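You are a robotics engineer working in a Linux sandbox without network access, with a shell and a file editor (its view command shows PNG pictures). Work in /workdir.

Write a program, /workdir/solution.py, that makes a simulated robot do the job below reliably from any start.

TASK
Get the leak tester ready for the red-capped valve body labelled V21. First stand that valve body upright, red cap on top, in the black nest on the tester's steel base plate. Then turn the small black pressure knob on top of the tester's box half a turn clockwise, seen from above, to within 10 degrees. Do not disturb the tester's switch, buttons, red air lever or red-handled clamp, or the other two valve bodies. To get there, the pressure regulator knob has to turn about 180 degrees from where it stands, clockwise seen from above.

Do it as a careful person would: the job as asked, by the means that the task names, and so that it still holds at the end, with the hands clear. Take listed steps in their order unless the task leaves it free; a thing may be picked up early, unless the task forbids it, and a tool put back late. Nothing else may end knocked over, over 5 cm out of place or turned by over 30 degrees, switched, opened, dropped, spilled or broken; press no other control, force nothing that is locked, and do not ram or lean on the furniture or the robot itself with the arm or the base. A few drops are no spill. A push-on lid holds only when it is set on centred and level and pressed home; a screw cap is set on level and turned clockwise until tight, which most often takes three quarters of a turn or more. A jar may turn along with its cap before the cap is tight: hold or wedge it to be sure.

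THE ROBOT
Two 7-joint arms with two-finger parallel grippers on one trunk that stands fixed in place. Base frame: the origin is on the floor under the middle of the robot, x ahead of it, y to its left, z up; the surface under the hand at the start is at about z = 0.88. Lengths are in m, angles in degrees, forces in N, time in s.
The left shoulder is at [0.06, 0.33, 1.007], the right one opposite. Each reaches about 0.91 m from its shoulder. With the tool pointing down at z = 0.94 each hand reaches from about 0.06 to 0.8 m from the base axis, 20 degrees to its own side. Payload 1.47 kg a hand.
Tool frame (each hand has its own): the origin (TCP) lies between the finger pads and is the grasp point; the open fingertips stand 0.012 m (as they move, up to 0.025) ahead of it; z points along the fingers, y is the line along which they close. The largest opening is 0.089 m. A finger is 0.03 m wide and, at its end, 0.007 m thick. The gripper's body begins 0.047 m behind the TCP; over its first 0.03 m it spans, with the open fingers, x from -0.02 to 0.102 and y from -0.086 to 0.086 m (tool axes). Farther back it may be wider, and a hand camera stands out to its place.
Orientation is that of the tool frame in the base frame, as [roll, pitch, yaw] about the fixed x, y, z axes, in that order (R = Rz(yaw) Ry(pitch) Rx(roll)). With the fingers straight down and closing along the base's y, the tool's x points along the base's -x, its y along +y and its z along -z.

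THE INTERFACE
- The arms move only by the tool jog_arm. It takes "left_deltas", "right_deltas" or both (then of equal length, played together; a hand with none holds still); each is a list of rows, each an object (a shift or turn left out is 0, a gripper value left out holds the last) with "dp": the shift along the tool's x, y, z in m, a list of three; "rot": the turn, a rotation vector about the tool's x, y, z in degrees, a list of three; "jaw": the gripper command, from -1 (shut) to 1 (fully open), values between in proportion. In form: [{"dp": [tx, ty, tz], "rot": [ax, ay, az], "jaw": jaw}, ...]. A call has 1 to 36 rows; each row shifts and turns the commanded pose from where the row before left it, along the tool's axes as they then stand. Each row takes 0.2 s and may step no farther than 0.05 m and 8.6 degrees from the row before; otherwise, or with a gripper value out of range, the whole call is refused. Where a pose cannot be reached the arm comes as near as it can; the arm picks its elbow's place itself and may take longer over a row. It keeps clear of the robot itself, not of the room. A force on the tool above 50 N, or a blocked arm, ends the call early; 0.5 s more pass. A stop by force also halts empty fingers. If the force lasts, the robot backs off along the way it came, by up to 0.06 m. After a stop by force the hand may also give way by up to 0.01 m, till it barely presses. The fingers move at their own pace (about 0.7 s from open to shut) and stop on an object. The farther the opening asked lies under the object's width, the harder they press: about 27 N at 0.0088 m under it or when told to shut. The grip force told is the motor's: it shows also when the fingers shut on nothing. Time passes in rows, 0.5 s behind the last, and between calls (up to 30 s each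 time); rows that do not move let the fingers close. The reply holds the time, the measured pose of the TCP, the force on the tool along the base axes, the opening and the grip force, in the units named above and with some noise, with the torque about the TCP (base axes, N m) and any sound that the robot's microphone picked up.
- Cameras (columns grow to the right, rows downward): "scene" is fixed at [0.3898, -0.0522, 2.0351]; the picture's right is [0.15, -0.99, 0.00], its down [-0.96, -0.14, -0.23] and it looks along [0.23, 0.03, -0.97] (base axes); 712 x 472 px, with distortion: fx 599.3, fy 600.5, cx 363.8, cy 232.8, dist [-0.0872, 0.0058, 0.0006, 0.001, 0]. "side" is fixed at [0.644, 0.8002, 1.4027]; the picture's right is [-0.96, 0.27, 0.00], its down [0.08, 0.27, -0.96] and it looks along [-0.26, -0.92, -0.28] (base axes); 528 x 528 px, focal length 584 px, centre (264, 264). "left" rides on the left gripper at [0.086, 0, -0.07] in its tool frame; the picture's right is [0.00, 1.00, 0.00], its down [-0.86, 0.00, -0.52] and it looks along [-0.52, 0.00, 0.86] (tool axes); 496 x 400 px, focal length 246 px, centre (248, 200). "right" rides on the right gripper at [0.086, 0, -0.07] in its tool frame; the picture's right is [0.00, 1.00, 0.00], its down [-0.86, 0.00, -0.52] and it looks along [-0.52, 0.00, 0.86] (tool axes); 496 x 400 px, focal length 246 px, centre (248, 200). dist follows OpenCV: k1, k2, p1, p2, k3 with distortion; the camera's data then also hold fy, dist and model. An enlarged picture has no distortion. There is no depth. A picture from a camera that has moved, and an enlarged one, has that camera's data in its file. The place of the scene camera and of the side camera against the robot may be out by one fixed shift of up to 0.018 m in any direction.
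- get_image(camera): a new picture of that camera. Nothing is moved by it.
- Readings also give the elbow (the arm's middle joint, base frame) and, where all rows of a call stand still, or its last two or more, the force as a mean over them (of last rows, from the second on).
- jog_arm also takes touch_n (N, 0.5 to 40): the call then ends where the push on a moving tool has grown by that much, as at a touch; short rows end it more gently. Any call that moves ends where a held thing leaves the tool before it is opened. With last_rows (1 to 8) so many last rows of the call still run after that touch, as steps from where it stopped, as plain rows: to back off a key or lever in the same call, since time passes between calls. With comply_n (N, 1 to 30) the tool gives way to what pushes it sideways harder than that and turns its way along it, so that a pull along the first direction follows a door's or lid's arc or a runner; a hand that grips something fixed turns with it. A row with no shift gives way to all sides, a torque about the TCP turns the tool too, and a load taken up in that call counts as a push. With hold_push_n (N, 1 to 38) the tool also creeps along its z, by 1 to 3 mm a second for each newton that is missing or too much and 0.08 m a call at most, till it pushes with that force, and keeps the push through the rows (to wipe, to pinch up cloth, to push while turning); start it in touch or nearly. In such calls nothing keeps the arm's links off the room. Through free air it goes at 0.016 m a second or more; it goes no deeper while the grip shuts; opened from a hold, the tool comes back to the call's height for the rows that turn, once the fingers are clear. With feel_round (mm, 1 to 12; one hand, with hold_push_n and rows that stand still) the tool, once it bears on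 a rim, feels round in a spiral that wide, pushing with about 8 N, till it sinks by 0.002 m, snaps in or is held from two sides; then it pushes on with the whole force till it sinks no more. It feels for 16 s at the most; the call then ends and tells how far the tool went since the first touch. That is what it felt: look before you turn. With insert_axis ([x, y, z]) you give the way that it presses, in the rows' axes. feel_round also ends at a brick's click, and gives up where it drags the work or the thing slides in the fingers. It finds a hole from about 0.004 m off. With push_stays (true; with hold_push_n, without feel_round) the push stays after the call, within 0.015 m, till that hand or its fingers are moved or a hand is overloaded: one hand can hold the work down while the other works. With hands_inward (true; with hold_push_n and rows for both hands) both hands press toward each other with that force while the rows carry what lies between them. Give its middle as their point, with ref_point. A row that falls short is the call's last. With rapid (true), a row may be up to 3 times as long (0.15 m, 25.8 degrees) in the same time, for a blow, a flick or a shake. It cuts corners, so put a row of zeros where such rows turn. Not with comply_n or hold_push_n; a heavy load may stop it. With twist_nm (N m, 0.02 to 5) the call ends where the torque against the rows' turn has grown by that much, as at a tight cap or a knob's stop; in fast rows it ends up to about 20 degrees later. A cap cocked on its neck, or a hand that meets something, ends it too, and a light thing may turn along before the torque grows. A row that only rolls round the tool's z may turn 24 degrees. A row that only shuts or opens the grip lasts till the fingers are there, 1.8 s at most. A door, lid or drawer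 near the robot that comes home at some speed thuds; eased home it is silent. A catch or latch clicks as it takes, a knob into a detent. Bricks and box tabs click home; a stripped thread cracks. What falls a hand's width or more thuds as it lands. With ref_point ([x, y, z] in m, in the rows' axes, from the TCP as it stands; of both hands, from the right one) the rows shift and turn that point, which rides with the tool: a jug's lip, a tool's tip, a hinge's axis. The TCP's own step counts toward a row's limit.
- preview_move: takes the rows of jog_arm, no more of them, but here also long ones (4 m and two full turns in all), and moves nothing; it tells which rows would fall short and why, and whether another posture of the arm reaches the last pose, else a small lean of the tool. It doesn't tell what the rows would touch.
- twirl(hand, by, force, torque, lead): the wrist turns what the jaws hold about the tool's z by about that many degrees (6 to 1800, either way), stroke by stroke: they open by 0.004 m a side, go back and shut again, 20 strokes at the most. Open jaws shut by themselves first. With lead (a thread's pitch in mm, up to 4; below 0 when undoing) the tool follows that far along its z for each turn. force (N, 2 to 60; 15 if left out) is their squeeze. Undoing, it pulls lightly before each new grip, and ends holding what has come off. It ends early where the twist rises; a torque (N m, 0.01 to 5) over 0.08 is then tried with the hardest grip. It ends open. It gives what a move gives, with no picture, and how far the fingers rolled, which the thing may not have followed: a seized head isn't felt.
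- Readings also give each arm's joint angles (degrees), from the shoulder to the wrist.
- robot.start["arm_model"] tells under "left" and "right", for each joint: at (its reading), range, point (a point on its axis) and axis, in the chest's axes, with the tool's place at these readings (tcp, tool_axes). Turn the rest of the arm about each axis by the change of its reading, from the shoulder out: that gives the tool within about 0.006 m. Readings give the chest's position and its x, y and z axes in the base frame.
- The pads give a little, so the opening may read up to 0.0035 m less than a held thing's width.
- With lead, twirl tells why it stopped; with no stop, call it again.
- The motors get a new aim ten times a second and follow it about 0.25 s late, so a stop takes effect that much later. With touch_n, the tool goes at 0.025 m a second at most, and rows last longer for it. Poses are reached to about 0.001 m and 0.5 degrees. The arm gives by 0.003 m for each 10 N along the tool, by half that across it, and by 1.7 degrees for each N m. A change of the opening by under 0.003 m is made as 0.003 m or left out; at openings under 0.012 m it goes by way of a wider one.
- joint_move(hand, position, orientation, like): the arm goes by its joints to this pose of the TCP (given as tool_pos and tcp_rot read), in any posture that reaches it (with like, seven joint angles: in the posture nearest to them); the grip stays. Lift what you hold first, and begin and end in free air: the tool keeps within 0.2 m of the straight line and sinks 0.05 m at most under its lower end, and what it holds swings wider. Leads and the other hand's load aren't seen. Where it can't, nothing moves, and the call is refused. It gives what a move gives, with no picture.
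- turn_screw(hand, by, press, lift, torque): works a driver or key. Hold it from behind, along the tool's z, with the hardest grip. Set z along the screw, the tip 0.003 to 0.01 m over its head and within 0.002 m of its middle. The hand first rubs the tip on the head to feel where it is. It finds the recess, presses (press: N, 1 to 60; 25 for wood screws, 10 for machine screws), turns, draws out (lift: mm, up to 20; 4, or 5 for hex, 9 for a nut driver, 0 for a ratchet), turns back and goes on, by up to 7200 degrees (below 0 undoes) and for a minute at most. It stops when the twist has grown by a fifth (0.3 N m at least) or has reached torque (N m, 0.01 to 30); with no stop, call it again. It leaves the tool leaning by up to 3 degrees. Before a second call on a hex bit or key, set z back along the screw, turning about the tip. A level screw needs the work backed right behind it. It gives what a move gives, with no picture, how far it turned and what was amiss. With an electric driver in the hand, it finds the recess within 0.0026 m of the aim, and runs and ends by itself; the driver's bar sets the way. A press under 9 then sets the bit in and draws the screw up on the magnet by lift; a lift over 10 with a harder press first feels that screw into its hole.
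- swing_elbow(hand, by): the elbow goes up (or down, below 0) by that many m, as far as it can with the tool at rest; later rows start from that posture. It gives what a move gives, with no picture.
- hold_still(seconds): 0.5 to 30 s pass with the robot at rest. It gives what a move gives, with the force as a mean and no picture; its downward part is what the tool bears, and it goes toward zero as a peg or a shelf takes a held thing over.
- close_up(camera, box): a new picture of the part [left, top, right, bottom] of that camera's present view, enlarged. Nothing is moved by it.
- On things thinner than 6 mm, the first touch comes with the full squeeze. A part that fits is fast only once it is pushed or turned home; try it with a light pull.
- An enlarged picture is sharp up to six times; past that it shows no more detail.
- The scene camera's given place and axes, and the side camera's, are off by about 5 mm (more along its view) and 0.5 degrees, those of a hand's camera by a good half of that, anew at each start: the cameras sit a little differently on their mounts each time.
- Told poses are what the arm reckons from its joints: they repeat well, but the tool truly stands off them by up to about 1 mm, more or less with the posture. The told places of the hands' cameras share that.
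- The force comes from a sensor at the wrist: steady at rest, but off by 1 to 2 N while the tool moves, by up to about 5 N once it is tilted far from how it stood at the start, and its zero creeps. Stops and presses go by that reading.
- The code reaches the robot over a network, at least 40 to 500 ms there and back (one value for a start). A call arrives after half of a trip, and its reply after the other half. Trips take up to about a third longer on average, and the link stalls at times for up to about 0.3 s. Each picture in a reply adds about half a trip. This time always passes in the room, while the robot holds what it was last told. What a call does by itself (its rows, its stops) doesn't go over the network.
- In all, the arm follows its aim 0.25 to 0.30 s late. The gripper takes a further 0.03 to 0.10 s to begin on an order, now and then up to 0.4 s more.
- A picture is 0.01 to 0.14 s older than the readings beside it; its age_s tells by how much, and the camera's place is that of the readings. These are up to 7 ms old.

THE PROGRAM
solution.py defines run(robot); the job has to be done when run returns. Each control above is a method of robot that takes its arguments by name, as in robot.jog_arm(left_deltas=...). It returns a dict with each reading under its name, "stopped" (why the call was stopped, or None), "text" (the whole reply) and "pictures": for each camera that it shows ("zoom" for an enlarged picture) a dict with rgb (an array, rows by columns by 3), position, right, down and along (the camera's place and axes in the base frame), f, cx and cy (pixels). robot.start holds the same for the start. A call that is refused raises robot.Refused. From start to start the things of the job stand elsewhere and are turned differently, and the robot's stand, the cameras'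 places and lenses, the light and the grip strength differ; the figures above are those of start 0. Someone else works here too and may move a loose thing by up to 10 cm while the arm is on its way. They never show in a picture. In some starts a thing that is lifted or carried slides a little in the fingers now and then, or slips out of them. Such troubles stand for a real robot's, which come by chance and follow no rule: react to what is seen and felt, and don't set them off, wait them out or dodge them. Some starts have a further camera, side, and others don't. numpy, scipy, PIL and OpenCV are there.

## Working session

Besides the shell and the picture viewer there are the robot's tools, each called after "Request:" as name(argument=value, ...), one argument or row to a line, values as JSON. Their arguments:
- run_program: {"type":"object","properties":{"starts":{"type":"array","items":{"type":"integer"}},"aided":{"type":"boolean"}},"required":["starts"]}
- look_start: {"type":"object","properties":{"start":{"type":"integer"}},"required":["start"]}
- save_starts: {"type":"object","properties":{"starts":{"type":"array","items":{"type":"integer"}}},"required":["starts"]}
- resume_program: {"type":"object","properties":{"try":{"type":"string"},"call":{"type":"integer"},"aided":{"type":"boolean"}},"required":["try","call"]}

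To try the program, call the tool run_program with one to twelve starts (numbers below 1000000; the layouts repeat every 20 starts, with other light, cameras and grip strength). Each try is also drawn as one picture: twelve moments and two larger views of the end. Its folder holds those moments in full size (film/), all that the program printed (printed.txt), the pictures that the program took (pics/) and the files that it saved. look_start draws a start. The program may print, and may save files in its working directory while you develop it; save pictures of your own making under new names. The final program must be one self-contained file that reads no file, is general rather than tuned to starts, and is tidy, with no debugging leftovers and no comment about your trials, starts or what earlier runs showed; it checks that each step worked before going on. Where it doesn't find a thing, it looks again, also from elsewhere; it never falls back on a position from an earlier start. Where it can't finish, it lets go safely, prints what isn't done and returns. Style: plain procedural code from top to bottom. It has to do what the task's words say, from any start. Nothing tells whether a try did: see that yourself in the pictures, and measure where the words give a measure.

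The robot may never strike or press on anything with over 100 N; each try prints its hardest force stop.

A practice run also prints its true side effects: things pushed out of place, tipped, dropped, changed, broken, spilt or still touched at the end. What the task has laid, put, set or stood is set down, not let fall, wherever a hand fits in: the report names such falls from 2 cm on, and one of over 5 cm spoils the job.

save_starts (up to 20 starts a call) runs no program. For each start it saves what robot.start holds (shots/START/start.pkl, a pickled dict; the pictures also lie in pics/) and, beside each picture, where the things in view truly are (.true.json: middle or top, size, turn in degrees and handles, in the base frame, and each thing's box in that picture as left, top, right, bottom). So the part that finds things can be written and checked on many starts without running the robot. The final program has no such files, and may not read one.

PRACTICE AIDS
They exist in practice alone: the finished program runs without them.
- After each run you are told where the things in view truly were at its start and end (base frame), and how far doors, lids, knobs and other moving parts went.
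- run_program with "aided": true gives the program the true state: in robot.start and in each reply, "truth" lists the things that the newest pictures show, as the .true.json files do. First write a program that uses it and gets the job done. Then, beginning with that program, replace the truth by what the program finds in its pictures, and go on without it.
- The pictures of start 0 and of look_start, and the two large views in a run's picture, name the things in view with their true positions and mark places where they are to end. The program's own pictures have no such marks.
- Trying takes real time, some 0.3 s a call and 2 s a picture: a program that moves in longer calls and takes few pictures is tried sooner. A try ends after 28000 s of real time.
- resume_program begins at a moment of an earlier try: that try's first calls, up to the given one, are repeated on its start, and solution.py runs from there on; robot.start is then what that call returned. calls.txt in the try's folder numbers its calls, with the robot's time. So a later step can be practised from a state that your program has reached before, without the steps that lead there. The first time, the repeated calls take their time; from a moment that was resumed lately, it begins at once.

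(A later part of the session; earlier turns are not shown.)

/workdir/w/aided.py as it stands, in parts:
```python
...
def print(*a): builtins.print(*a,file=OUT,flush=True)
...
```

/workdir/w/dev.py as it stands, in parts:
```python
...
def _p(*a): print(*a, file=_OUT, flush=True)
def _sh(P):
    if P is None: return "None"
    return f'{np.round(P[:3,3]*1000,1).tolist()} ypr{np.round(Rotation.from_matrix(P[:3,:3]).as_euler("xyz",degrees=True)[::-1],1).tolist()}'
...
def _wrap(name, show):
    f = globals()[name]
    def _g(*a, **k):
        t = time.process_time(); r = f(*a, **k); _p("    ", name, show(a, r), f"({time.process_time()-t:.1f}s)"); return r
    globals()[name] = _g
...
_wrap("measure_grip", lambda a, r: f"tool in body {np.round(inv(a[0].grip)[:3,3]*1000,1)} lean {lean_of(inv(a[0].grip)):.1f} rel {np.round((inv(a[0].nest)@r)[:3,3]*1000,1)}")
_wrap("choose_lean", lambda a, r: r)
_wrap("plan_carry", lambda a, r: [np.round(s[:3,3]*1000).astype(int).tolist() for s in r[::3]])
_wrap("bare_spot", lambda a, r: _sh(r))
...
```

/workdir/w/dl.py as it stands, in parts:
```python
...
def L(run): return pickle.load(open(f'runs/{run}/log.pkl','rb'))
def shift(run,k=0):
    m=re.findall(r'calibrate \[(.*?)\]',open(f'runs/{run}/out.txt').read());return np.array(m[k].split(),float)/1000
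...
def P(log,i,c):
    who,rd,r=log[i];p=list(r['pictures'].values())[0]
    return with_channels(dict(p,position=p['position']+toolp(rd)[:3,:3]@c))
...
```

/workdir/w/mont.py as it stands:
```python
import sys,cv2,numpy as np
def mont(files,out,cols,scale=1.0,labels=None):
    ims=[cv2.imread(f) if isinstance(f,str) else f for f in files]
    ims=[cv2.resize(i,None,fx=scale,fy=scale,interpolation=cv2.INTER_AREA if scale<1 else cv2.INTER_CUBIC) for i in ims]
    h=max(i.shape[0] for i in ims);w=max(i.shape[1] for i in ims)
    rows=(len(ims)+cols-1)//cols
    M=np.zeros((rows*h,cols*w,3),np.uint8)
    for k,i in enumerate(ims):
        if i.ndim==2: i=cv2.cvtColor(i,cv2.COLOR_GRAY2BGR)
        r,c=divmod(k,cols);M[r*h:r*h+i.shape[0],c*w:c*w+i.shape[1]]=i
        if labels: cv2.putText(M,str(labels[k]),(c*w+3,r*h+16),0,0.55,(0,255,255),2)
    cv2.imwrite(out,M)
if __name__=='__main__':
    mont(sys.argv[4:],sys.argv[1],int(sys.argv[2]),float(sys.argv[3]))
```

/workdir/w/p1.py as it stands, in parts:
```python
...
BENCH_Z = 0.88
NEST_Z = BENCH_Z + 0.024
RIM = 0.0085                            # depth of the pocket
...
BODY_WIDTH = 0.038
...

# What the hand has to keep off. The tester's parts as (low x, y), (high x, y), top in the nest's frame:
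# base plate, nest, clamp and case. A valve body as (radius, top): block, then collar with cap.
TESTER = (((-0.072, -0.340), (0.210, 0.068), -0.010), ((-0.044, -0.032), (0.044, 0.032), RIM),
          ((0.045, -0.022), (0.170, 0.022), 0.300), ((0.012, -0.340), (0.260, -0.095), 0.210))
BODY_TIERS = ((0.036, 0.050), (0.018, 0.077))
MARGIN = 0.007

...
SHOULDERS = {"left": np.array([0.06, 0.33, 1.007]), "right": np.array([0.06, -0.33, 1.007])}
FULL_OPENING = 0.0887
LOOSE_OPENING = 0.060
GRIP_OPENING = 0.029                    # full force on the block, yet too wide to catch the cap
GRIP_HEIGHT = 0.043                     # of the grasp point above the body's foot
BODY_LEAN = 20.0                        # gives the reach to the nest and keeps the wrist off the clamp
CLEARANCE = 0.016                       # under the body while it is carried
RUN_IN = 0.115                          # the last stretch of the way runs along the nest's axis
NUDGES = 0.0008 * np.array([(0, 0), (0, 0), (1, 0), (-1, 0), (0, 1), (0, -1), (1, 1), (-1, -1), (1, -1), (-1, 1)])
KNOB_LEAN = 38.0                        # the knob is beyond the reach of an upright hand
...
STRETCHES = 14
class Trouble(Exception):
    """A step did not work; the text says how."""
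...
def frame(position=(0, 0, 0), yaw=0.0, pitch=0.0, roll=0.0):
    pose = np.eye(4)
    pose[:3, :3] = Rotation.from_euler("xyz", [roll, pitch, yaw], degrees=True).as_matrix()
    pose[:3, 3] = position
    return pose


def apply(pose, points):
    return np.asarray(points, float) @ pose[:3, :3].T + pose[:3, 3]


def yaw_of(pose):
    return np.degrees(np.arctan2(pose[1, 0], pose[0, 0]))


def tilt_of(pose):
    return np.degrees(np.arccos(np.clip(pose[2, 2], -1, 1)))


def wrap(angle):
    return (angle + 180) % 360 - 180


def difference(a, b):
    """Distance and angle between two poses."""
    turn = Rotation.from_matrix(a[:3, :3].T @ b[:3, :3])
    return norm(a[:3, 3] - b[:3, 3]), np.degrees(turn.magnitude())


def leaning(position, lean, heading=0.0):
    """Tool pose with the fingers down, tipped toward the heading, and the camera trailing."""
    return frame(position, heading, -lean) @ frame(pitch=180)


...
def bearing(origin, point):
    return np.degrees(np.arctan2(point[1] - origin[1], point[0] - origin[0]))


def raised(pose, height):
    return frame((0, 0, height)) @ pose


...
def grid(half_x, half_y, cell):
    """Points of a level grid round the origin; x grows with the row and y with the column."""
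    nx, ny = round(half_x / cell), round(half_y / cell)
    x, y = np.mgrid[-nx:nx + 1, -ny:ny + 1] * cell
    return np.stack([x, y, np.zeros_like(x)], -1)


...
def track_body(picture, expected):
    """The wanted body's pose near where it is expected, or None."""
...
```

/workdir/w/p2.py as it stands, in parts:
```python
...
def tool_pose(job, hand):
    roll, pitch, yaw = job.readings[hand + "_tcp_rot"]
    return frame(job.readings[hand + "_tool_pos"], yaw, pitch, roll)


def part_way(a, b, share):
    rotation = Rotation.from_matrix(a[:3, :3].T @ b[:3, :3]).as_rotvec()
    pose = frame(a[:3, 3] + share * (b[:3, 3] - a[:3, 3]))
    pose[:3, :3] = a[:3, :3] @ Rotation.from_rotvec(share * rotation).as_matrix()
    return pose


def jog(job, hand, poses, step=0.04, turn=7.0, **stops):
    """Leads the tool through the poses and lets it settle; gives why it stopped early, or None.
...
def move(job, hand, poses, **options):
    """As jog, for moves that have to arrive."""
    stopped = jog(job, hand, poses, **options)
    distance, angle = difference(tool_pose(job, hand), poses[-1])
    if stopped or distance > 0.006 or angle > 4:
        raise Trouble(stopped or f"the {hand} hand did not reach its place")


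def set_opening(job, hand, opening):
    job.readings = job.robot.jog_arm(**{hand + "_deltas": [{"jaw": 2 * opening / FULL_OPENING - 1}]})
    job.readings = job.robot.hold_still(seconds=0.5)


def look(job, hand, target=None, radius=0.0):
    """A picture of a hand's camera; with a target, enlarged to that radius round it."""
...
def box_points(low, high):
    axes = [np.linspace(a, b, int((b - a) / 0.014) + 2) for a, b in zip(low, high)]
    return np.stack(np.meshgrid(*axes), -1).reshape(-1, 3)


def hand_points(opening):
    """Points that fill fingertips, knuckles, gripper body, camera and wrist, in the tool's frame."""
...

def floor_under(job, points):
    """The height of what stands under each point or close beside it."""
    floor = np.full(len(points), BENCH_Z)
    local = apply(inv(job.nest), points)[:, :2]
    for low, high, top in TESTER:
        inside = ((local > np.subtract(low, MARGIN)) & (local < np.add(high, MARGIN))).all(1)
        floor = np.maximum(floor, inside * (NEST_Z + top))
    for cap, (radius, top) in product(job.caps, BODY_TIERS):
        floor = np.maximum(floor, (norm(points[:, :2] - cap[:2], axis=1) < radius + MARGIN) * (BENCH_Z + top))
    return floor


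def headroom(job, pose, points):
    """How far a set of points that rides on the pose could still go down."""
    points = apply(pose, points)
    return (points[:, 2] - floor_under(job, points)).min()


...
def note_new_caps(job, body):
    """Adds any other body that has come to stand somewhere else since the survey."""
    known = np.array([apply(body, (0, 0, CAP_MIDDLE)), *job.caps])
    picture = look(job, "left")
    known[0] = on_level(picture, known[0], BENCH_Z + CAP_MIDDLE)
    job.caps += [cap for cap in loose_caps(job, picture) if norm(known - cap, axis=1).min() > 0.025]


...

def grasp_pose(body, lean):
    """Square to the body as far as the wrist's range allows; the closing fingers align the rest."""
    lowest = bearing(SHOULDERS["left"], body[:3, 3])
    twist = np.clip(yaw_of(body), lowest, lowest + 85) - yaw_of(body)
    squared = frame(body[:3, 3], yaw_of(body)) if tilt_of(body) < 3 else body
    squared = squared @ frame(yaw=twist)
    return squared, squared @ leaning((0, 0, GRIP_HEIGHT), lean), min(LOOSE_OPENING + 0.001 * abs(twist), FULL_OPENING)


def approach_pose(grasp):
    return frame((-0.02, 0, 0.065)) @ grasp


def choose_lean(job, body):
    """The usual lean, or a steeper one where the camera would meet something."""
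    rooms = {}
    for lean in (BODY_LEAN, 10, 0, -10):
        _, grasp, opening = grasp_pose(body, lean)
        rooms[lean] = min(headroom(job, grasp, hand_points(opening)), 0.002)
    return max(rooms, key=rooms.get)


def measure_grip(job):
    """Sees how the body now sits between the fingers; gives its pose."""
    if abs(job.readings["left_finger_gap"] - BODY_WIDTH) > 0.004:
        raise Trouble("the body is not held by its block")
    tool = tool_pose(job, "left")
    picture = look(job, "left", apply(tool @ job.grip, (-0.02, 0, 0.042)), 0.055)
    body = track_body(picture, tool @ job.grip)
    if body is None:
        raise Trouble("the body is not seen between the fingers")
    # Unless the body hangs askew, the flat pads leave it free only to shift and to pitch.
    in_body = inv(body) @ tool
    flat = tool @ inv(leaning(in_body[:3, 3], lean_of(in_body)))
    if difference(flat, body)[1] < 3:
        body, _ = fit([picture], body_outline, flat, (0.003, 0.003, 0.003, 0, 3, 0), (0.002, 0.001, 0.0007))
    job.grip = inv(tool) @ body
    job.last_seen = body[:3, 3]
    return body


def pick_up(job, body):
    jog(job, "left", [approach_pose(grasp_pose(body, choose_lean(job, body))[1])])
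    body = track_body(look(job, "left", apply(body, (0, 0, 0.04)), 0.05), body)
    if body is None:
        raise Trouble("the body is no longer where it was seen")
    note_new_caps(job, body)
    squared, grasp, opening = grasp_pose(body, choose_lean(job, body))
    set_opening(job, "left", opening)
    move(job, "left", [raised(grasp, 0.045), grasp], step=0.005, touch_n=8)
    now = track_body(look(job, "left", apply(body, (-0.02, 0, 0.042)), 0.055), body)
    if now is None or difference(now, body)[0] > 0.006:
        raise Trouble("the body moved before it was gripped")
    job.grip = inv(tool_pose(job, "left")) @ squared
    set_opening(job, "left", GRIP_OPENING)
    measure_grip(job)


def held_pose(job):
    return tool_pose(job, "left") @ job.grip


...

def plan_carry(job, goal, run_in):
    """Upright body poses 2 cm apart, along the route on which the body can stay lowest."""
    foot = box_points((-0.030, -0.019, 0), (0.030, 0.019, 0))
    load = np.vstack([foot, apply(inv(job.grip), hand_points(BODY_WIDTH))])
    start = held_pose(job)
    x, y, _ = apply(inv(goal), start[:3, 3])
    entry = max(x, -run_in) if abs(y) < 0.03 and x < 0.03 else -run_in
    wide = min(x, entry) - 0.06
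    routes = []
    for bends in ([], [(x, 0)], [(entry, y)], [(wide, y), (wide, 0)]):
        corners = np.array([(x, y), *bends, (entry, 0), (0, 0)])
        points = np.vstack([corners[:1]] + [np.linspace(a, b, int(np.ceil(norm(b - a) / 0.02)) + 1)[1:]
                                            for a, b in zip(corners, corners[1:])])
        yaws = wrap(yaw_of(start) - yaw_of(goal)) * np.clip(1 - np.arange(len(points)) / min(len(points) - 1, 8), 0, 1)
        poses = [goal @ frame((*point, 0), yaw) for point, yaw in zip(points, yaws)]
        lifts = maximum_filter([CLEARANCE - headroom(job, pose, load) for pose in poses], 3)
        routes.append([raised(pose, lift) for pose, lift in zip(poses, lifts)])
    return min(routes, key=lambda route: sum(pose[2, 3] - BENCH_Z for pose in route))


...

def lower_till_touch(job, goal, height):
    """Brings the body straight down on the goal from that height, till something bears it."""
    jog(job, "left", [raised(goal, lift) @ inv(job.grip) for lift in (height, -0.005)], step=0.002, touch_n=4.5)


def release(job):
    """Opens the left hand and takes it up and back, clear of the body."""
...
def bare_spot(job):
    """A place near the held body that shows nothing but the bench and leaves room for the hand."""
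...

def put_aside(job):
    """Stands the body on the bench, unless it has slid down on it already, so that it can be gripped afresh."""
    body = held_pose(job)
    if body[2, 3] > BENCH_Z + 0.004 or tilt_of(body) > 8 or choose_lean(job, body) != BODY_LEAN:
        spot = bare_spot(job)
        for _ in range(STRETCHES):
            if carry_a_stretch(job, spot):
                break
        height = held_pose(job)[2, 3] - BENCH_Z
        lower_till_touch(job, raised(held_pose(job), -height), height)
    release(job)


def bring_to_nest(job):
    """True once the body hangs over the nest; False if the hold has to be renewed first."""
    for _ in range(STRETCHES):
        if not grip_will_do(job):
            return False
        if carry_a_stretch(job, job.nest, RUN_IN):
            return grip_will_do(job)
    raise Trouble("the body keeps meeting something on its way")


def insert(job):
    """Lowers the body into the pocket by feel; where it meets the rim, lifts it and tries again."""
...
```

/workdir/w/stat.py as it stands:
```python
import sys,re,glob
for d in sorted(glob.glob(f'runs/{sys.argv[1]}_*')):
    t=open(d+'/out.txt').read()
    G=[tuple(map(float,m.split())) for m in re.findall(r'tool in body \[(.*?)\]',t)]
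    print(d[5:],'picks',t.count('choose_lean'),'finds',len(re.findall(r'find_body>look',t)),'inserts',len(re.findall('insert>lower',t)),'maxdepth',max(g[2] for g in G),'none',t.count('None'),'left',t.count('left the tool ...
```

View /workdir/w/m.png

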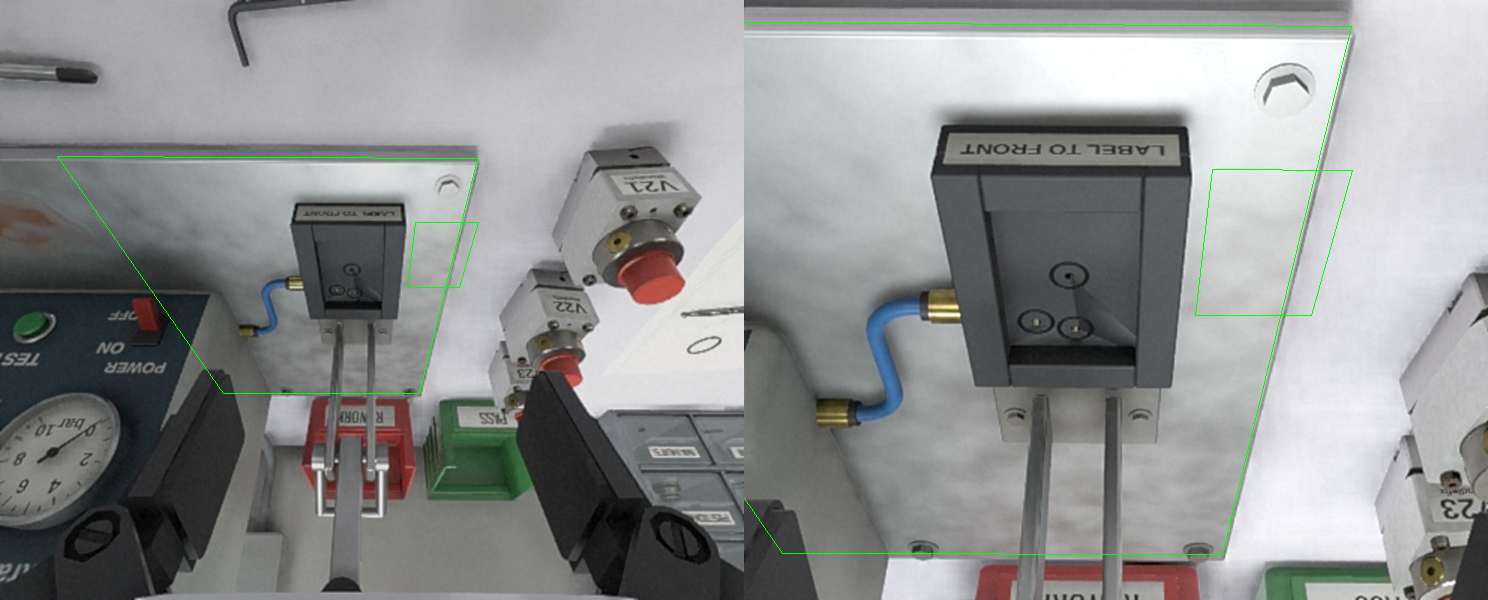

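```bash
cd /workdir; python3 - <<'EOF'
import sys; sys.path.insert(0,'w')
from dl import *
log=L('012_start106'); c=shift('012_start106')
nest=frame((0.6205,-0.005,0.904))
p=P(log,3,c)
def ray(u,v): return p['along']+p['right']*(u+.5-p['cx'])/p['f']+p['down']*(v+.5-p['cy'])/p['f']
def hit(u,v,z):
    d=ray((u-744)/1.5,v/1.5); return apply(inv(nest),p['position']+d*(z-p['position'][2])/d[2])*1000
print(hit(1284,88,0.8925), hit(1254,88,0.8925), hit(1314,88,0.8925))
for z in (0.895,0.897,0.899): print(z, hit(1288,100,z))
EOF
python3 - <<'EOF'
s = open('/workdir/w/p1.py').read()
old = s[s.index("# What the hand has to keep off."):s.index("BODY_TIERS =")]
new = '''# What the hand has to keep off. The tester's parts as (low x, y), (high x, y), top in the nest's frame:
# base plate, its corner bolt, nest, clamp and case. A valve body as (radius, top): block, then collar with cap.
TESTER = (((-0.072, -0.340), (0.210, 0.068), -0.012), ((-0.063, 0.049), (-0.051, 0.061), -0.009),
          ((-0.044, -0.032), (0.044, 0.032), RIM), ((0.045, -0.022), (0.170, 0.022), 0.300),
          ((0.012, -0.340), (0.260, -0.095), 0.210))
'''
s = s.replace(old, new)
old = s[s.index("CLEARANCE = "):s.index("NUDGES =")]
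new = '''CARRY_HEIGHT = 0.016                    # of the body's foot above the bench, at the least
CLEARANCE = 0.009                       # above the tester and the other bodies
FRONT_LANE = -0.125                     # x, in the nest's frame, of the way along the front of the base plate
SIDE_LANE = 0.060                       # y of the way over the strip of plate beside the nest
'''
s = s.replace(old, new)
open('/workdir/w/p1.py','w').write(s)

s = open('/workdir/w/p2.py').read()
def swap(start, end, new):
    global s
    s = s[:s.index(start)] + new + s[s.index(end):]
swap("def floor_under(", "def headroom(", '''def floor_under(job, points, margin=MARGIN):
    """The height of what stands under each point or within the margin beside it."""
    floor = np.full(len(points), BENCH_Z)
    local = apply(inv(job.nest), points)[:, :2]
    for low, high, top in TESTER:
        inside = ((local > np.subtract(low, margin)) & (local < np.add(high, margin))).all(1)
        floor = np.maximum(floor, inside * (NEST_Z + top))
    for cap, (radius, top) in product(job.caps, BODY_TIERS):
        floor = np.maximum(floor, (norm(points[:, :2] - cap[:2], axis=1) < radius + margin) * (BENCH_Z + top))
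    return floor


''')
swap("def grasp_pose(", "def measure_grip(", '''def grasp_pose(body, lean):
    """Square to the body as far as the wrist's range allows; the closing fingers align the rest."""
    lowest = bearing(SHOULDERS["left"], body[:3, 3])
    twist = np.clip(yaw_of(body), lowest, lowest + 85) - yaw_of(body)
    squared = frame(body[:3, 3], yaw_of(body)) if tilt_of(body) < 3 else body
    squared = squared @ frame(yaw=twist)
    return squared, squared @ leaning((0, 0, GRIP_HEIGHT), lean), min(LOOSE_OPENING + 0.001 * abs(twist), FULL_OPENING)


def approach_pose(grasp):
    return frame((-0.02, 0, 0.065)) @ grasp


def choose_grasp(job, body):
    """The usual grasp or, where the hand would meet something, a higher or steeper one; tells if it has room."""
    choices = []
    for lean, lift in product((BODY_LEAN, 10, 0, -10), (0, 0.004, 0.008)):
        squared, pose, opening = grasp_pose(body, lean)
        pose = raised(pose, lift)
        room = min(headroom(job, pose, hand_points(opening)), 0.002)
        choices.append(SimpleNamespace(squared=squared, pose=pose, opening=opening, room=room,
                                       handy=room > 0 and lean == BODY_LEAN))
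    return max(choices, key=lambda choice: choice.room)


''')
swap("def pick_up(", "def held_pose(", '''def pick_up(job, body):
    jog(job, "left", [approach_pose(choose_grasp(job, body).pose)])
    body = track_body(look(job, "left", apply(body, (0, 0, 0.04)), 0.05), body)
    if body is None:
        raise Trouble("the body is no longer where it was seen")
    note_new_caps(job, body)
    grasp = choose_grasp(job, body)
    set_opening(job, "left", grasp.opening)
    move(job, "left", [raised(grasp.pose, 0.045), grasp.pose], step=0.005, touch_n=8)
    now = track_body(look(job, "left", apply(body, (-0.02, 0, 0.042)), 0.055), body)
    if now is None or difference(now, body)[0] > 0.006:
        raise Trouble("the body moved before it was gripped")
    job.grip = inv(tool_pose(job, "left")) @ grasp.squared
    set_opening(job, "left", GRIP_OPENING)
    measure_grip(job)


''')
swap("def plan_carry(", "def lower_till_touch(", '''def fall_height(job, body):
    """How far the body would sink in a slip. The pads keep it from rolling off an edge, but not from pitching."""
    feet = apply(body, list(product((-0.008, 0.008), (-0.015, 0.015), (0,))))
    return body[2, 3] - floor_under(job, feet, 0).reshape(2, 2).max(1).min()


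def plan_carry(job, goal):
    """Upright body poses at most 2 cm apart, along the route on which a slip would do least harm."""
    foot = box_points((-0.030, -0.019, 0), (0.030, 0.019, 0))
    load = np.vstack([foot, apply(inv(job.grip), hand_points(BODY_WIDTH))])
    start, end = inv(job.nest) @ held_pose(job), inv(job.nest) @ goal
    (x, y), (end_x, end_y) = start[:2, 3], end[:2, 3]
    routes = []
    for lane_x, lane_y, square in product((x, FRONT_LANE, min(x, FRONT_LANE) - 0.06), (end_y, SIDE_LANE), (0, 1)):
        corners = np.array([(x, y), (lane_x if square else x, y), (lane_x, lane_y), (end_x, lane_y), (end_x, end_y)])
        points = np.vstack([corners[:1]] + [np.linspace(a, b, int(np.ceil(norm(b - a) / 0.02)) + 1)[1:]
                                            for a, b in zip(corners, corners[1:])])
        turned = np.minimum(np.arange(len(points)) / np.clip(len(points) - 1, 1, 8), 1)
        yaws = yaw_of(start) + wrap(yaw_of(end) - yaw_of(start)) * turned
        poses = [job.nest @ frame((*point, 0), yaw) for point, yaw in zip(points, yaws)]
        lifts = [max(CLEARANCE - headroom(job, pose, load), BENCH_Z + CARRY_HEIGHT - pose[2, 3]) for pose in poses]
        routes.append([raised(pose, lift) for pose, lift in zip(poses, maximum_filter(lifts, 3))])
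    return min(routes, key=lambda route: sum(fall_height(job, pose) ** 3 for pose in route))


def carry_a_stretch(job, goal):
    """Goes on toward the goal, stopping at any change of the load, and checks the hold; True on arrival."""
    stations = [station @ inv(job.grip) for station in plan_carry(job, goal)[:6]]
    move(job, "left", stations[:1], step=0.01)
    jog(job, "left", stations[1:], step=0.021, touch_n=3)
    return norm((measure_grip(job) - goal)[:2, 3]) < 0.008


''')
swap("def put_aside(", "def bring_to_nest(", '''def put_aside(job):
    """Stands the body on the bench, unless it has slid down on a level place already, to be gripped afresh."""
    body = held_pose(job)
    floor = floor_under(job, apply(body, grid(0.006, 0.006, 0.006).reshape(-1, 3)), 0).min()
    if body[2, 3] > floor + 0.005 or tilt_of(body) > 8 or not choose_grasp(job, body).handy:
        spot = bare_spot(job)
        for _ in range(STRETCHES):
            if carry_a_stretch(job, spot):
                break
        height = held_pose(job)[2, 3] - BENCH_Z
        lower_till_touch(job, raised(held_pose(job), -height), height)
    release(job)


''')
s = s.replace("carry_a_stretch(job, job.nest, RUN_IN)", "carry_a_stretch(job, job.nest)")
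open('/workdir/w/p2.py','w').write(s)
d = open('/workdir/w/dev.py').read()
d = d.replace('_wrap("choose_lean", lambda a, r: r)', '_wrap("choose_grasp", lambda a, r: f"{_sh(r.pose)} room {r.room:.4f}")')
d = d.replace("[np.round(s[:3,3]*1000).astype(int).tolist() for s in r[::3]]", "[np.round(apply(inv(a[0].nest), s[:3,3])*1000).astype(int).tolist() for s in r[::2]]")
open('/workdir/w/dev.py','w').write(d)
EOF
sed -i 's/choose_lean/choose_grasp/' w/stat.py
cat w/p1.py w/p2.py > w/full.py
cat > w/t5.py <<'EOF'
import sys,time; sys.path.insert(0,'w')
from full import *
import full
def plan(bx,by,others,yaw=4):
    nest=frame((0.62,0,NEST_Z)); body=frame((0.62+bx,by,BENCH_Z),yaw)
    grip=inv(leaning((0,0,GRIP_HEIGHT),BODY_LEAN)); tool=body@inv(grip)
    job=SimpleNamespace(nest=nest,grip=grip,caps=[np.array((0.62+x,y,0.948)) for x,y in others],readings={})
    def setp(b):
        t=b@inv(grip); job.readings={"left_tool_pos":t[:3,3],"left_tcp_rot":Rotation.from_matrix(t[:3,:3]).as_euler("xyz",True)}
    setp(body); out=[]; t0=time.time()
    for k in range(14):
        r=plan_carry(job,nest)[:6]
        out+=r[1:]; setp(r[-1]@frame((0.0003,-0.0004,0)))
        if norm((r[-1]-nest)[:2,3])<0.008: break
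    print((bx,by),k+1,f'{time.time()-t0:.1f}s',' '.join(f"{(p[0,3]-0.62)*1000:.0f},{p[1,3]*1000:.0f}:{fall_height(job,p)*1000:.0f}" for p in out))
for bx,by in ((-0.278,0.15),(-0.178,0.15),(-0.148,0.15),(-0.115,0.099),(-0.115,0.106),(-0.085,0.15),(-0.07,0.15),(-0.042,0.15),(-0.017,0.15),(-0.015,0.12),(-0.065,0.185)):
    plan(bx,by,[(bx+0.095,by-0.005),(bx+0.19,by+0.005)])
EOF
python3 w/t5.py
```

```text
[-55.7  55.1 -11.5] [-55.7  47.7 -11.5] [-55.8  62.5 -11.5]
0.895 [-54.   56.1  -9. ]
0.897 [-55.4  55.6  -7. ]
0.899 [-56.7  55.1  -5. ]
(-0.278, 0.15) 6 0.8s -278,132:16 -278,114:16 -278,96:16 -278,78:16 -278,60:16 -278,60:16 -258,60:16 -238,60:16 -218,60:16 -198,60:16 -198,60:16 -178,60:16 -158,60:16 -139,60:16 -119,60:24 -119,60:24 -99,60:24 -79,60:24 -59,60:13 -40,60:13 -39,60:13 -20,60:13 0,60:29 0,40:9 0,20:9 0,0:9 0,0:9
(-0.178, 0.15) 4 0.5s -178,132:16 -178,114:16 -178,96:16 -178,78:16 -178,60:16 -178,60:16 -158,60:16 -138,60:16 -118,60:24 -99,60:24 -98,60:24 -79,60:24 -59,60:13 -39,60:13 -20,60:13 -19,40:9 -19,20:9 -19,0:9 0,0:9
(-0.148, 0.15) 4 0.4s -148,132:16 -148,114:16 -148,96:16 -148,78:16 -148,60:16 -148,60:16 -129,60:16 -111,60:24 -92,60:24 -74,60:24 -74,60:24 -55,60:13 -37,60:13 -18,60:13 0,60:29 0,40:9 0,20:9 0,0:9 0,0:9
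(-0.115, 0.099) 3 0.3s -117,79:16 -119,59:16 -121,40:16 -123,20:16 -125,0:21 -125,0:21 -107,0:21 -89,0:41 -71,0:41 -53,0:29 -53,0:29 -35,0:9 -18,0:9 0,0:9
(-0.115, 0.106) 3 0.4s -117,88:16 -118,71:16 -120,53:16 -122,35:16 -123,18:16 -123,0:21 -105,0:21 -88,0:41 -70,0:41 -53,0:29 -52,0:29 -35,0:9 -17,0:9 0,0:9
(-0.085, 0.15) 3 0.4s -85,132:16 -85,114:16 -85,96:24 -85,78:24 -85,60:24 -85,60:24 -68,60:24 -51,60:13 -34,60:13 -17,60:13 -17,40:9 -17,20:9 -17,0:9 0,0:9
(-0.07, 0.15) 3 0.4s -70,132:16 -70,114:16 -70,96:24 -70,78:24 -70,60:24 -70,60:24 -52,60:13 -35,60:13 -17,60:13 0,60:29 0,40:9 0,20:9 0,0:9 0,0:9
(-0.042, 0.15) 3 0.4s -42,132:16 -42,114:16 -42,96:24 -42,78:13 -42,60:13 -42,60:13 -28,60:13 -14,60:13 0,60:29 0,40:9 0,20:9 0,0:9 0,0:9
(-0.017, 0.15) 2 0.2s -17,132:16 -17,114:16 -17,96:24 -17,78:13 -17,60:13 -17,40:9 -17,20:9 -17,0:9 0,0:9
(-0.015, 0.12) 2 0.3s -15,100:24 -15,80:13 -15,60:29 -15,40:9 -15,20:9 -15,0:9 0,0:9
(-0.065, 0.185) 3 0.4s -65,167:16 -65,149:16 -65,131:16 -65,114:16 -65,96:24 -65,78:24 -65,60:24 -49,60:13 -32,60:13 -16,60:13 -16,40:9 -16,20:9 -16,0:9 0,0:9
```

```bash
cd /workdir; sed -i 's/((-0.063, 0.049), (-0.051, 0.061), -0.009)/((-0.062, 0.049), (-0.050, 0.061), -0.007)/' w/p1.py
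cat > w/fault.py <<'EOF'

# ======== DEV FAULT INJECTION: let the body fall once near the nest
_carry = carry_a_stretch
_done = []
_wrap("note_new_caps", lambda a, r: np.round(np.array(a[0].caps)*1000).tolist())
def carry_a_stretch(job, goal):
    if _done or goal is not job.nest: return _carry(job, goal)
    _done.append(1)
    k = round(min(t["centre"][0] for t in job.robot.start["truth"] if "valve body" in t["name"]) * 1000)
    X = FAULT[min(FAULT, key=lambda q: abs(q - k))]
    route = plan_carry(job, goal)
    fine = [(i, part_way(a, b, s)) for i, (a, b) in enumerate(zip(route, route[1:])) for s in np.linspace(0, 1, 11)]
    i, stop = min(fine, key=lambda q: norm(apply(inv(goal), q[1][:3, 3])[:2] - X))
    jog(job, "left", [p @ inv(job.grip) for p in route[:i + 1] + [stop]], step=0.021)
    _p("     FAULT at", X, _sh(inv(goal) @ stop))
    set_opening(job, "left", 0.042); set_opening(job, "left", GRIP_OPENING)
    return norm((measure_grip(job) - goal)[:2, 3]) < 0.008
def turn_knob(job): return 0
ATTEMPTS = 4
FAULT = {379: (-0.098, 0.06), 441: (-0.084, 0.06), 341: (-0.074, 0.06), 381: (-0.062, 0.06), 360: (0, 0.06), 481: (0, 0.05)}
EOF
cat w/p1.py w/p2.py w/dev.py w/fault.py > solution.py; awk 'length>120{print FILENAME": "FNR": "length}' w/p1.py w/p2.py; python3 -c "import solution" ; rm -f out.txt
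```

```text
(no output)
```

Request:
run_program(
  starts=[1,8,5,11,15,18],
  aided=true,
)

```text
start 1: the program ran to its end; ended at 97 s after 70 calls; force stops 0; side effects: none; picture: runs/015_start1/film.png
truly, at the start (base frame, m): dispensing valve body middle [0.379, 0.145, 0.916], turned -86.0 degrees; leak tester nest top [0.619, -0.005, 0.904], turned -90.0 degrees; pressure regulator knob middle [0.698, -0.152, 1.094], turned to 0.0 degrees (shut 0.0, open 270.0); dispensing valve body middle [0.474, 0.14, 0.916], turned -97.0 degrees; dispensing valve body middle [0.569, 0.15, 0.916], turned -87.0 degrees; dust cap middle [0.38, 0.145, 0.948], turned -86.0 degrees; dust cap middle [0.475, 0.14, 0.948], turned -97.0 degrees
truly, at the end (base frame, m): dispensing valve body middle [0.62, -0.006, 0.94], turned -90.0 degrees; leak tester nest top [0.619, -0.005, 0.904], turned -90.0 degrees; pressure regulator knob middle [0.698, -0.152, 1.094], turned to 0.0 degrees (shut 0.0, open 270.0); dispensing valve body middle [0.474, 0.14, 0.916], turned -97.0 degrees; dispensing valve body middle [0.569, 0.15, 0.916], turned -87.0 degrees; dust cap middle [0.475, 0.14, 0.948], turned -97.0 degrees; dust cap middle [0.57, 0.15, 0.948], turned -87.0 degrees; dust cap middle [0.621, -0.006, 0.973], turned -90.0 degrees; clamp pad middle [0.676, -0.005, 1.075], slid to -0.0 (shut 0.0, open 0.003); hex key middle [0.495, -0.02, 0.881], turned -85.0 degrees; clamp bar middle [0.694, -0.005, 1.038], turned to 82.0 degrees (shut -3.0, open 90.0); toggle clamp middle [0.734, -0.005, 1.085], turned to 95.0 degrees (shut 0.0, open 95.0)
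truly, parts that move: pressure regulator knob turns from 0 (shut) to 270 (open) degrees: 0 at the start, 0 to 0 on the way, 0 at the end; clamp pad slides from 0 (shut) to 3 (open) mm: -0 at the start, -0 to -0 on the way, -0 at the end; clamp bar turns from -3 (shut) to 90 (open) degrees: 82 at the start, 82 to 82 on the way, 82 at the end; toggle clamp turns from 0 (shut) to 95 (open) degrees: 95 at the start, 95 to 95 on the way, 95 at the end; tester power switch turns from -25 (shut) to 25 (open) degrees: -25 at the start, -25 to -25 on the way, -25 at the end; test button slides from 0 (shut) to 3 (open) mm: -0 at the start, -0 to -0 on the way, -0 at the end; vent button slides from 0 (shut) to 3 (open) mm: -0 at the start, -0 to -0 on the way, -0 at the end
Done: V21 stands in the nest, and the knob is turned 0 degrees clockwise.

start 8: the program ran to its end; ended at 108 s after 78 calls; force stops 0; side effects: none; picture: runs/015_start8/film.png
truly, at the start (base frame, m): dispensing valve body middle [0.441, 0.145, 0.916], turned -86.0 degrees; leak tester nest top [0.619, -0.005, 0.904], turned -90.0 degrees; pressure regulator knob middle [0.698, -0.152, 1.094], turned to 0.0 degrees (shut 0.0, open 270.0); dispensing valve body middle [0.536, 0.14, 0.916], turned -97.0 degrees; dispensing valve body middle [0.631, 0.15, 0.916], turned -87.0 degrees; dust cap middle [0.442, 0.145, 0.948], turned -86.0 degrees; dust cap middle [0.537, 0.14, 0.948], turned -97.0 degrees
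truly, at the end (base frame, m): dispensing valve body middle [0.62, -0.005, 0.94], turned -90.0 degrees; leak tester nest top [0.619, -0.005, 0.904], turned -90.0 degrees; pressure regulator knob middle [0.698, -0.152, 1.094], turned to 0.0 degrees (shut 0.0, open 270.0); dispensing valve body middle [0.536, 0.14, 0.916], turned -97.0 degrees; dispensing valve body middle [0.631, 0.15, 0.916], turned -87.0 degrees; dust cap middle [0.537, 0.14, 0.948], turned -97.0 degrees; dust cap middle [0.621, -0.005, 0.973], turned -90.0 degrees; dust cap middle [0.632, 0.15, 0.948], turned -87.0 degrees; clamp pad middle [0.676, -0.005, 1.075], slid to -0.0 (shut 0.0, open 0.003); hex key middle [0.495, -0.02, 0.881], turned -85.0 degrees; clamp bar middle [0.694, -0.005, 1.038], turned to 82.0 degrees (shut -3.0, open 90.0); toggle clamp middle [0.734, -0.005, 1.085], turned to 95.0 degrees (shut 0.0, open 95.0)
truly, parts that move: pressure regulator knob turns from 0 (shut) to 270 (open) degrees: 0 at the start, 0 to 0 on the way, 0 at the end; clamp pad slides from 0 (shut) to 3 (open) mm: -0 at the start, -0 to -0 on the way, -0 at the end; clamp bar turns from -3 (shut) to 90 (open) degrees: 82 at the start, 82 to 82 on the way, 82 at the end; toggle clamp turns from 0 (shut) to 95 (open) degrees: 95 at the start, 95 to 95 on the way, 95 at the end; tester power switch turns from -25 (shut) to 25 (open) degrees: -25 at the start, -25 to -25 on the way, -25 at the end; test button slides from 0 (shut) to 3 (open) mm: -0 at the start, -0 to -0 on the way, -0 at the end; vent button slides from 0 (shut) to 3 (open) mm: -0 at the start, -0 to -0 on the way, -0 at the end
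Done: V21 stands in the nest, and the knob is turned 0 degrees clockwise.

start 5: the program ran to its end; ended at 93 s after 74 calls; force stops 0; side effects: none; picture: runs/015_start5/film.png
truly, at the start (base frame, m): dispensing valve body middle [0.341, 0.095, 0.916], turned -86.0 degrees; leak tester nest top [0.619, -0.055, 0.904], turned -90.0 degrees; pressure regulator knob middle [0.698, -0.202, 1.094], turned to 0.0 degrees (shut 0.0, open 270.0); dispensing valve body middle [0.436, 0.09, 0.916], turned -97.0 degrees; dispensing valve body middle [0.531, 0.1, 0.916], turned -87.0 degrees; dust cap middle [0.342, 0.095, 0.948], turned -86.0 degrees; dust cap middle [0.437, 0.09, 0.948], turned -97.0 degrees; dust cap middle [0.532, 0.1, 0.948], turned -87.0 degrees
truly, at the end (base frame, m): dispensing valve body middle [0.62, -0.055, 0.94], turned -90.0 degrees; leak tester nest top [0.619, -0.055, 0.904], turned -90.0 degrees; pressure regulator knob middle [0.698, -0.202, 1.094], turned to 0.0 degrees (shut 0.0, open 270.0); dispensing valve body middle [0.436, 0.09, 0.916], turned -97.0 degrees; dispensing valve body middle [0.531, 0.1, 0.916], turned -87.0 degrees; dust cap middle [0.437, 0.09, 0.948], turned -97.0 degrees; dust cap middle [0.532, 0.1, 0.948], turned -87.0 degrees; dust cap middle [0.621, -0.055, 0.973], turned -90.0 degrees; clamp pad middle [0.676, -0.055, 1.075], slid to -0.0 (shut 0.0, open 0.003); hex key middle [0.495, -0.07, 0.881], turned -85.0 degrees; clamp bar middle [0.694, -0.055, 1.038], turned to 82.0 degrees (shut -3.0, open 90.0); toggle clamp middle [0.734, -0.055, 1.085], turned to 95.0 degrees (shut 0.0, open 95.0)
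truly, parts that move: pressure regulator knob turns from 0 (shut) to 270 (open) degrees: 0 at the start, 0 to 0 on the way, 0 at the end; clamp pad slides from 0 (shut) to 3 (open) mm: -0 at the start, -0 to -0 on the way, -0 at the end; clamp bar turns from -3 (shut) to 90 (open) degrees: 82 at the start, 82 to 82 on the way, 82 at the end; toggle clamp turns from 0 (shut) to 95 (open) degrees: 95 at the start, 95 to 95 on the way, 95 at the end; tester power switch turns from -25 (shut) to 25 (open) degrees: -25 at the start, -25 to -25 on the way, -25 at the end; test button slides from 0 (shut) to 3 (open) mm: -0 at the start, -0 to -0 on the way, -0 at the end; vent button slides from 0 (shut) to 3 (open) mm: -0 at the start, -0 to -0 on the way, -0 at the end
Done: V21 stands in the nest, and the knob is turned 0 degrees clockwise.

start 11: the program ran to its end; ended at 168 s after 106 calls; force stops 0; side effects: none; picture: runs/015_start11/film.png
truly, at the start (base frame, m): dispensing valve body middle [0.381, 0.145, 0.916], turned -86.0 degrees; leak tester nest top [0.619, -0.005, 0.904], turned -90.0 degrees; pressure regulator knob middle [0.698, -0.152, 1.094], turned to 0.0 degrees (shut 0.0, open 270.0); dispensing valve body middle [0.476, 0.14, 0.916], turned -97.0 degrees; dispensing valve body middle [0.571, 0.15, 0.916], turned -87.0 degrees; dust cap middle [0.382, 0.145, 0.948], turned -86.0 degrees; dust cap middle [0.477, 0.14, 0.948], turned -97.0 degrees
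truly, at the end (base frame, m): dispensing valve body middle [0.62, -0.005, 0.94], turned -90.0 degrees; leak tester nest top [0.619, -0.005, 0.904], turned -90.0 degrees; pressure regulator knob middle [0.698, -0.152, 1.094], turned to 0.0 degrees (shut 0.0, open 270.0); dispensing valve body middle [0.476, 0.14, 0.916], turned -97.0 degrees; dispensing valve body middle [0.571, 0.15, 0.916], turned -87.0 degrees; dust cap middle [0.477, 0.14, 0.948], turned -97.0 degrees; dust cap middle [0.572, 0.15, 0.948], turned -87.0 degrees; dust cap middle [0.621, -0.005, 0.973], turned -90.0 degrees; clamp pad middle [0.676, -0.005, 1.075], slid to -0.0 (shut 0.0, open 0.003); hex key middle [0.495, -0.02, 0.881], turned -85.0 degrees; clamp bar middle [0.694, -0.005, 1.038], turned to 82.0 degrees (shut -3.0, open 90.0); toggle clamp middle [0.734, -0.005, 1.085], turned to 95.0 degrees (shut 0.0, open 95.0)
truly, parts that move: pressure regulator knob turns from 0 (shut) to 270 (open) degrees: 0 at the start, 0 to 0 on the way, 0 at the end; clamp pad slides from 0 (shut) to 3 (open) mm: -0 at the start, -0 to -0 on the way, -0 at the end; clamp bar turns from -3 (shut) to 90 (open) degrees: 82 at the start, 82 to 82 on the way, 82 at the end; toggle clamp turns from 0 (shut) to 95 (open) degrees: 95 at the start, 95 to 95 on the way, 95 at the end; tester power switch turns from -25 (shut) to 25 (open) degrees: -25 at the start, -25 to -25 on the way, -25 at the end; test button slides from 0 (shut) to 3 (open) mm: -0 at the start, -0 to -0 on the way, -0 at the end; vent button slides from 0 (shut) to 3 (open) mm: -0 at the start, -0 to -0 on the way, -0 at the end
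Starting over with the valve body: the body is not seen between the fingers
Done: V21 stands in the nest, and the knob is turned 0 degrees clockwise.

start 15: the program ran to its end; ended at 173 s after 106 calls; force stops 0; side effects: none; picture: runs/015_start15/film.png
truly, at the start (base frame, m): dispensing valve body middle [0.36, 0.145, 0.916], turned -86.0 degrees; leak tester nest top [0.619, -0.005, 0.904], turned -90.0 degrees; pressure regulator knob middle [0.698, -0.152, 1.094], turned to 0.0 degrees (shut 0.0, open 270.0); dispensing valve body middle [0.455, 0.14, 0.916], turned -97.0 degrees; dispensing valve body middle [0.55, 0.15, 0.916], turned -87.0 degrees; dust cap middle [0.361, 0.145, 0.948], turned -86.0 degrees; dust cap middle [0.456, 0.14, 0.948], turned -97.0 degrees
truly, at the end (base frame, m): dispensing valve body middle [0.62, -0.006, 0.94], turned -90.0 degrees; leak tester nest top [0.619, -0.005, 0.904], turned -90.0 degrees; pressure regulator knob middle [0.698, -0.152, 1.094], turned to 0.0 degrees (shut 0.0, open 270.0); dispensing valve body middle [0.455, 0.14, 0.916], turned -97.0 degrees; dispensing valve body middle [0.55, 0.15, 0.916], turned -87.0 degrees; dust cap middle [0.456, 0.14, 0.948], turned -97.0 degrees; dust cap middle [0.551, 0.15, 0.948], turned -87.0 degrees; dust cap middle [0.62, -0.006, 0.973], turned -90.0 degrees; clamp pad middle [0.676, -0.005, 1.075], slid to -0.0 (shut 0.0, open 0.003); hex key middle [0.495, -0.02, 0.881], turned -85.0 degrees; clamp bar middle [0.694, -0.005, 1.038], turned to 82.0 degrees (shut -3.0, open 90.0); toggle clamp middle [0.734, -0.005, 1.085], turned to 95.0 degrees (shut 0.0, open 95.0)
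truly, parts that move: pressure regulator knob turns from 0 (shut) to 270 (open) degrees: 0 at the start, 0 to 0 on the way, 0 at the end; clamp pad slides from 0 (shut) to 3 (open) mm: -0 at the start, -0 to -0 on the way, -0 at the end; clamp bar turns from -3 (shut) to 90 (open) degrees: 82 at the start, 82 to 82 on the way, 82 at the end; toggle clamp turns from 0 (shut) to 95 (open) degrees: 95 at the start, 95 to 95 on the way, 95 at the end; tester power switch turns from -25 (shut) to 25 (open) degrees: -25 at the start, -25 to -25 on the way, -25 at the end; test button slides from 0 (shut) to 3 (open) mm: -0 at the start, -0 to -0 on the way, -0 at the end; vent button slides from 0 (shut) to 3 (open) mm: -0 at the start, -0 to -0 on the way, -0 at the end
Starting over with the valve body: the body is not held by its block
Starting over with the valve body: the body is not held by its block
Done: V21 stands in the nest, and the knob is turned 0 degrees clockwise.

start 18: the program ran to its end; ended at 134 s after 81 calls; force stops 0; side effects: none; picture: runs/015_start18/film.png
truly, at the start (base frame, m): dispensing valve body middle [0.481, 0.195, 0.916], turned -86.0 degrees; leak tester nest top [0.669, 0.045, 0.904], turned -90.0 degrees; pressure regulator knob middle [0.748, -0.102, 1.094], turned to 0.0 degrees (shut 0.0, open 270.0); dispensing valve body middle [0.576, 0.19, 0.916], turned -97.0 degrees; dispensing valve body middle [0.671, 0.2, 0.916], turned -87.0 degrees; dust cap middle [0.482, 0.195, 0.948], turned -86.0 degrees
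truly, at the end (base frame, m): dispensing valve body middle [0.67, 0.045, 0.94], turned -90.0 degrees; leak tester nest top [0.669, 0.045, 0.904], turned -90.0 degrees; pressure regulator knob middle [0.748, -0.102, 1.094], turned to 0.0 degrees (shut 0.0, open 270.0); dispensing valve body middle [0.576, 0.19, 0.916], turned -97.0 degrees; dispensing valve body middle [0.671, 0.2, 0.916], turned -87.0 degrees; dust cap middle [0.577, 0.19, 0.948], turned -97.0 degrees; hex key middle [0.545, 0.03, 0.881], turned -85.0 degrees; dust cap middle [0.672, 0.2, 0.948], turned -87.0 degrees; dust cap middle [0.671, 0.045, 0.973], turned -90.0 degrees; clamp pad middle [0.726, 0.045, 1.075], slid to -0.0 (shut 0.0, open 0.003); clamp bar middle [0.744, 0.045, 1.038], turned to 82.0 degrees (shut -3.0, open 90.0)
truly, parts that move: pressure regulator knob turns from 0 (shut) to 270 (open) degrees: 0 at the start, 0 to 0 on the way, 0 at the end; clamp pad slides from 0 (shut) to 3 (open) mm: -0 at the start, -0 to -0 on the way, -0 at the end; clamp bar turns from -3 (shut) to 90 (open) degrees: 82 at the start, 82 to 82 on the way, 82 at the end; toggle clamp turns from 0 (shut) to 95 (open) degrees: 95 at the start, 95 to 95 on the way, 95 at the end; tester power switch turns from -25 (shut) to 25 (open) degrees: -25 at the start, -25 to -25 on the way, -25 at the end; test button slides from 0 (shut) to 3 (open) mm: -0 at the start, -0 to -0 on the way, -0 at the end; vent button slides from 0 (shut) to 3 (open) mm: -0 at the start, -0 to -0 on the way, -0 at the end
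Done: V21 stands in the nest, and the knob is turned 0 degrees clockwise.
```

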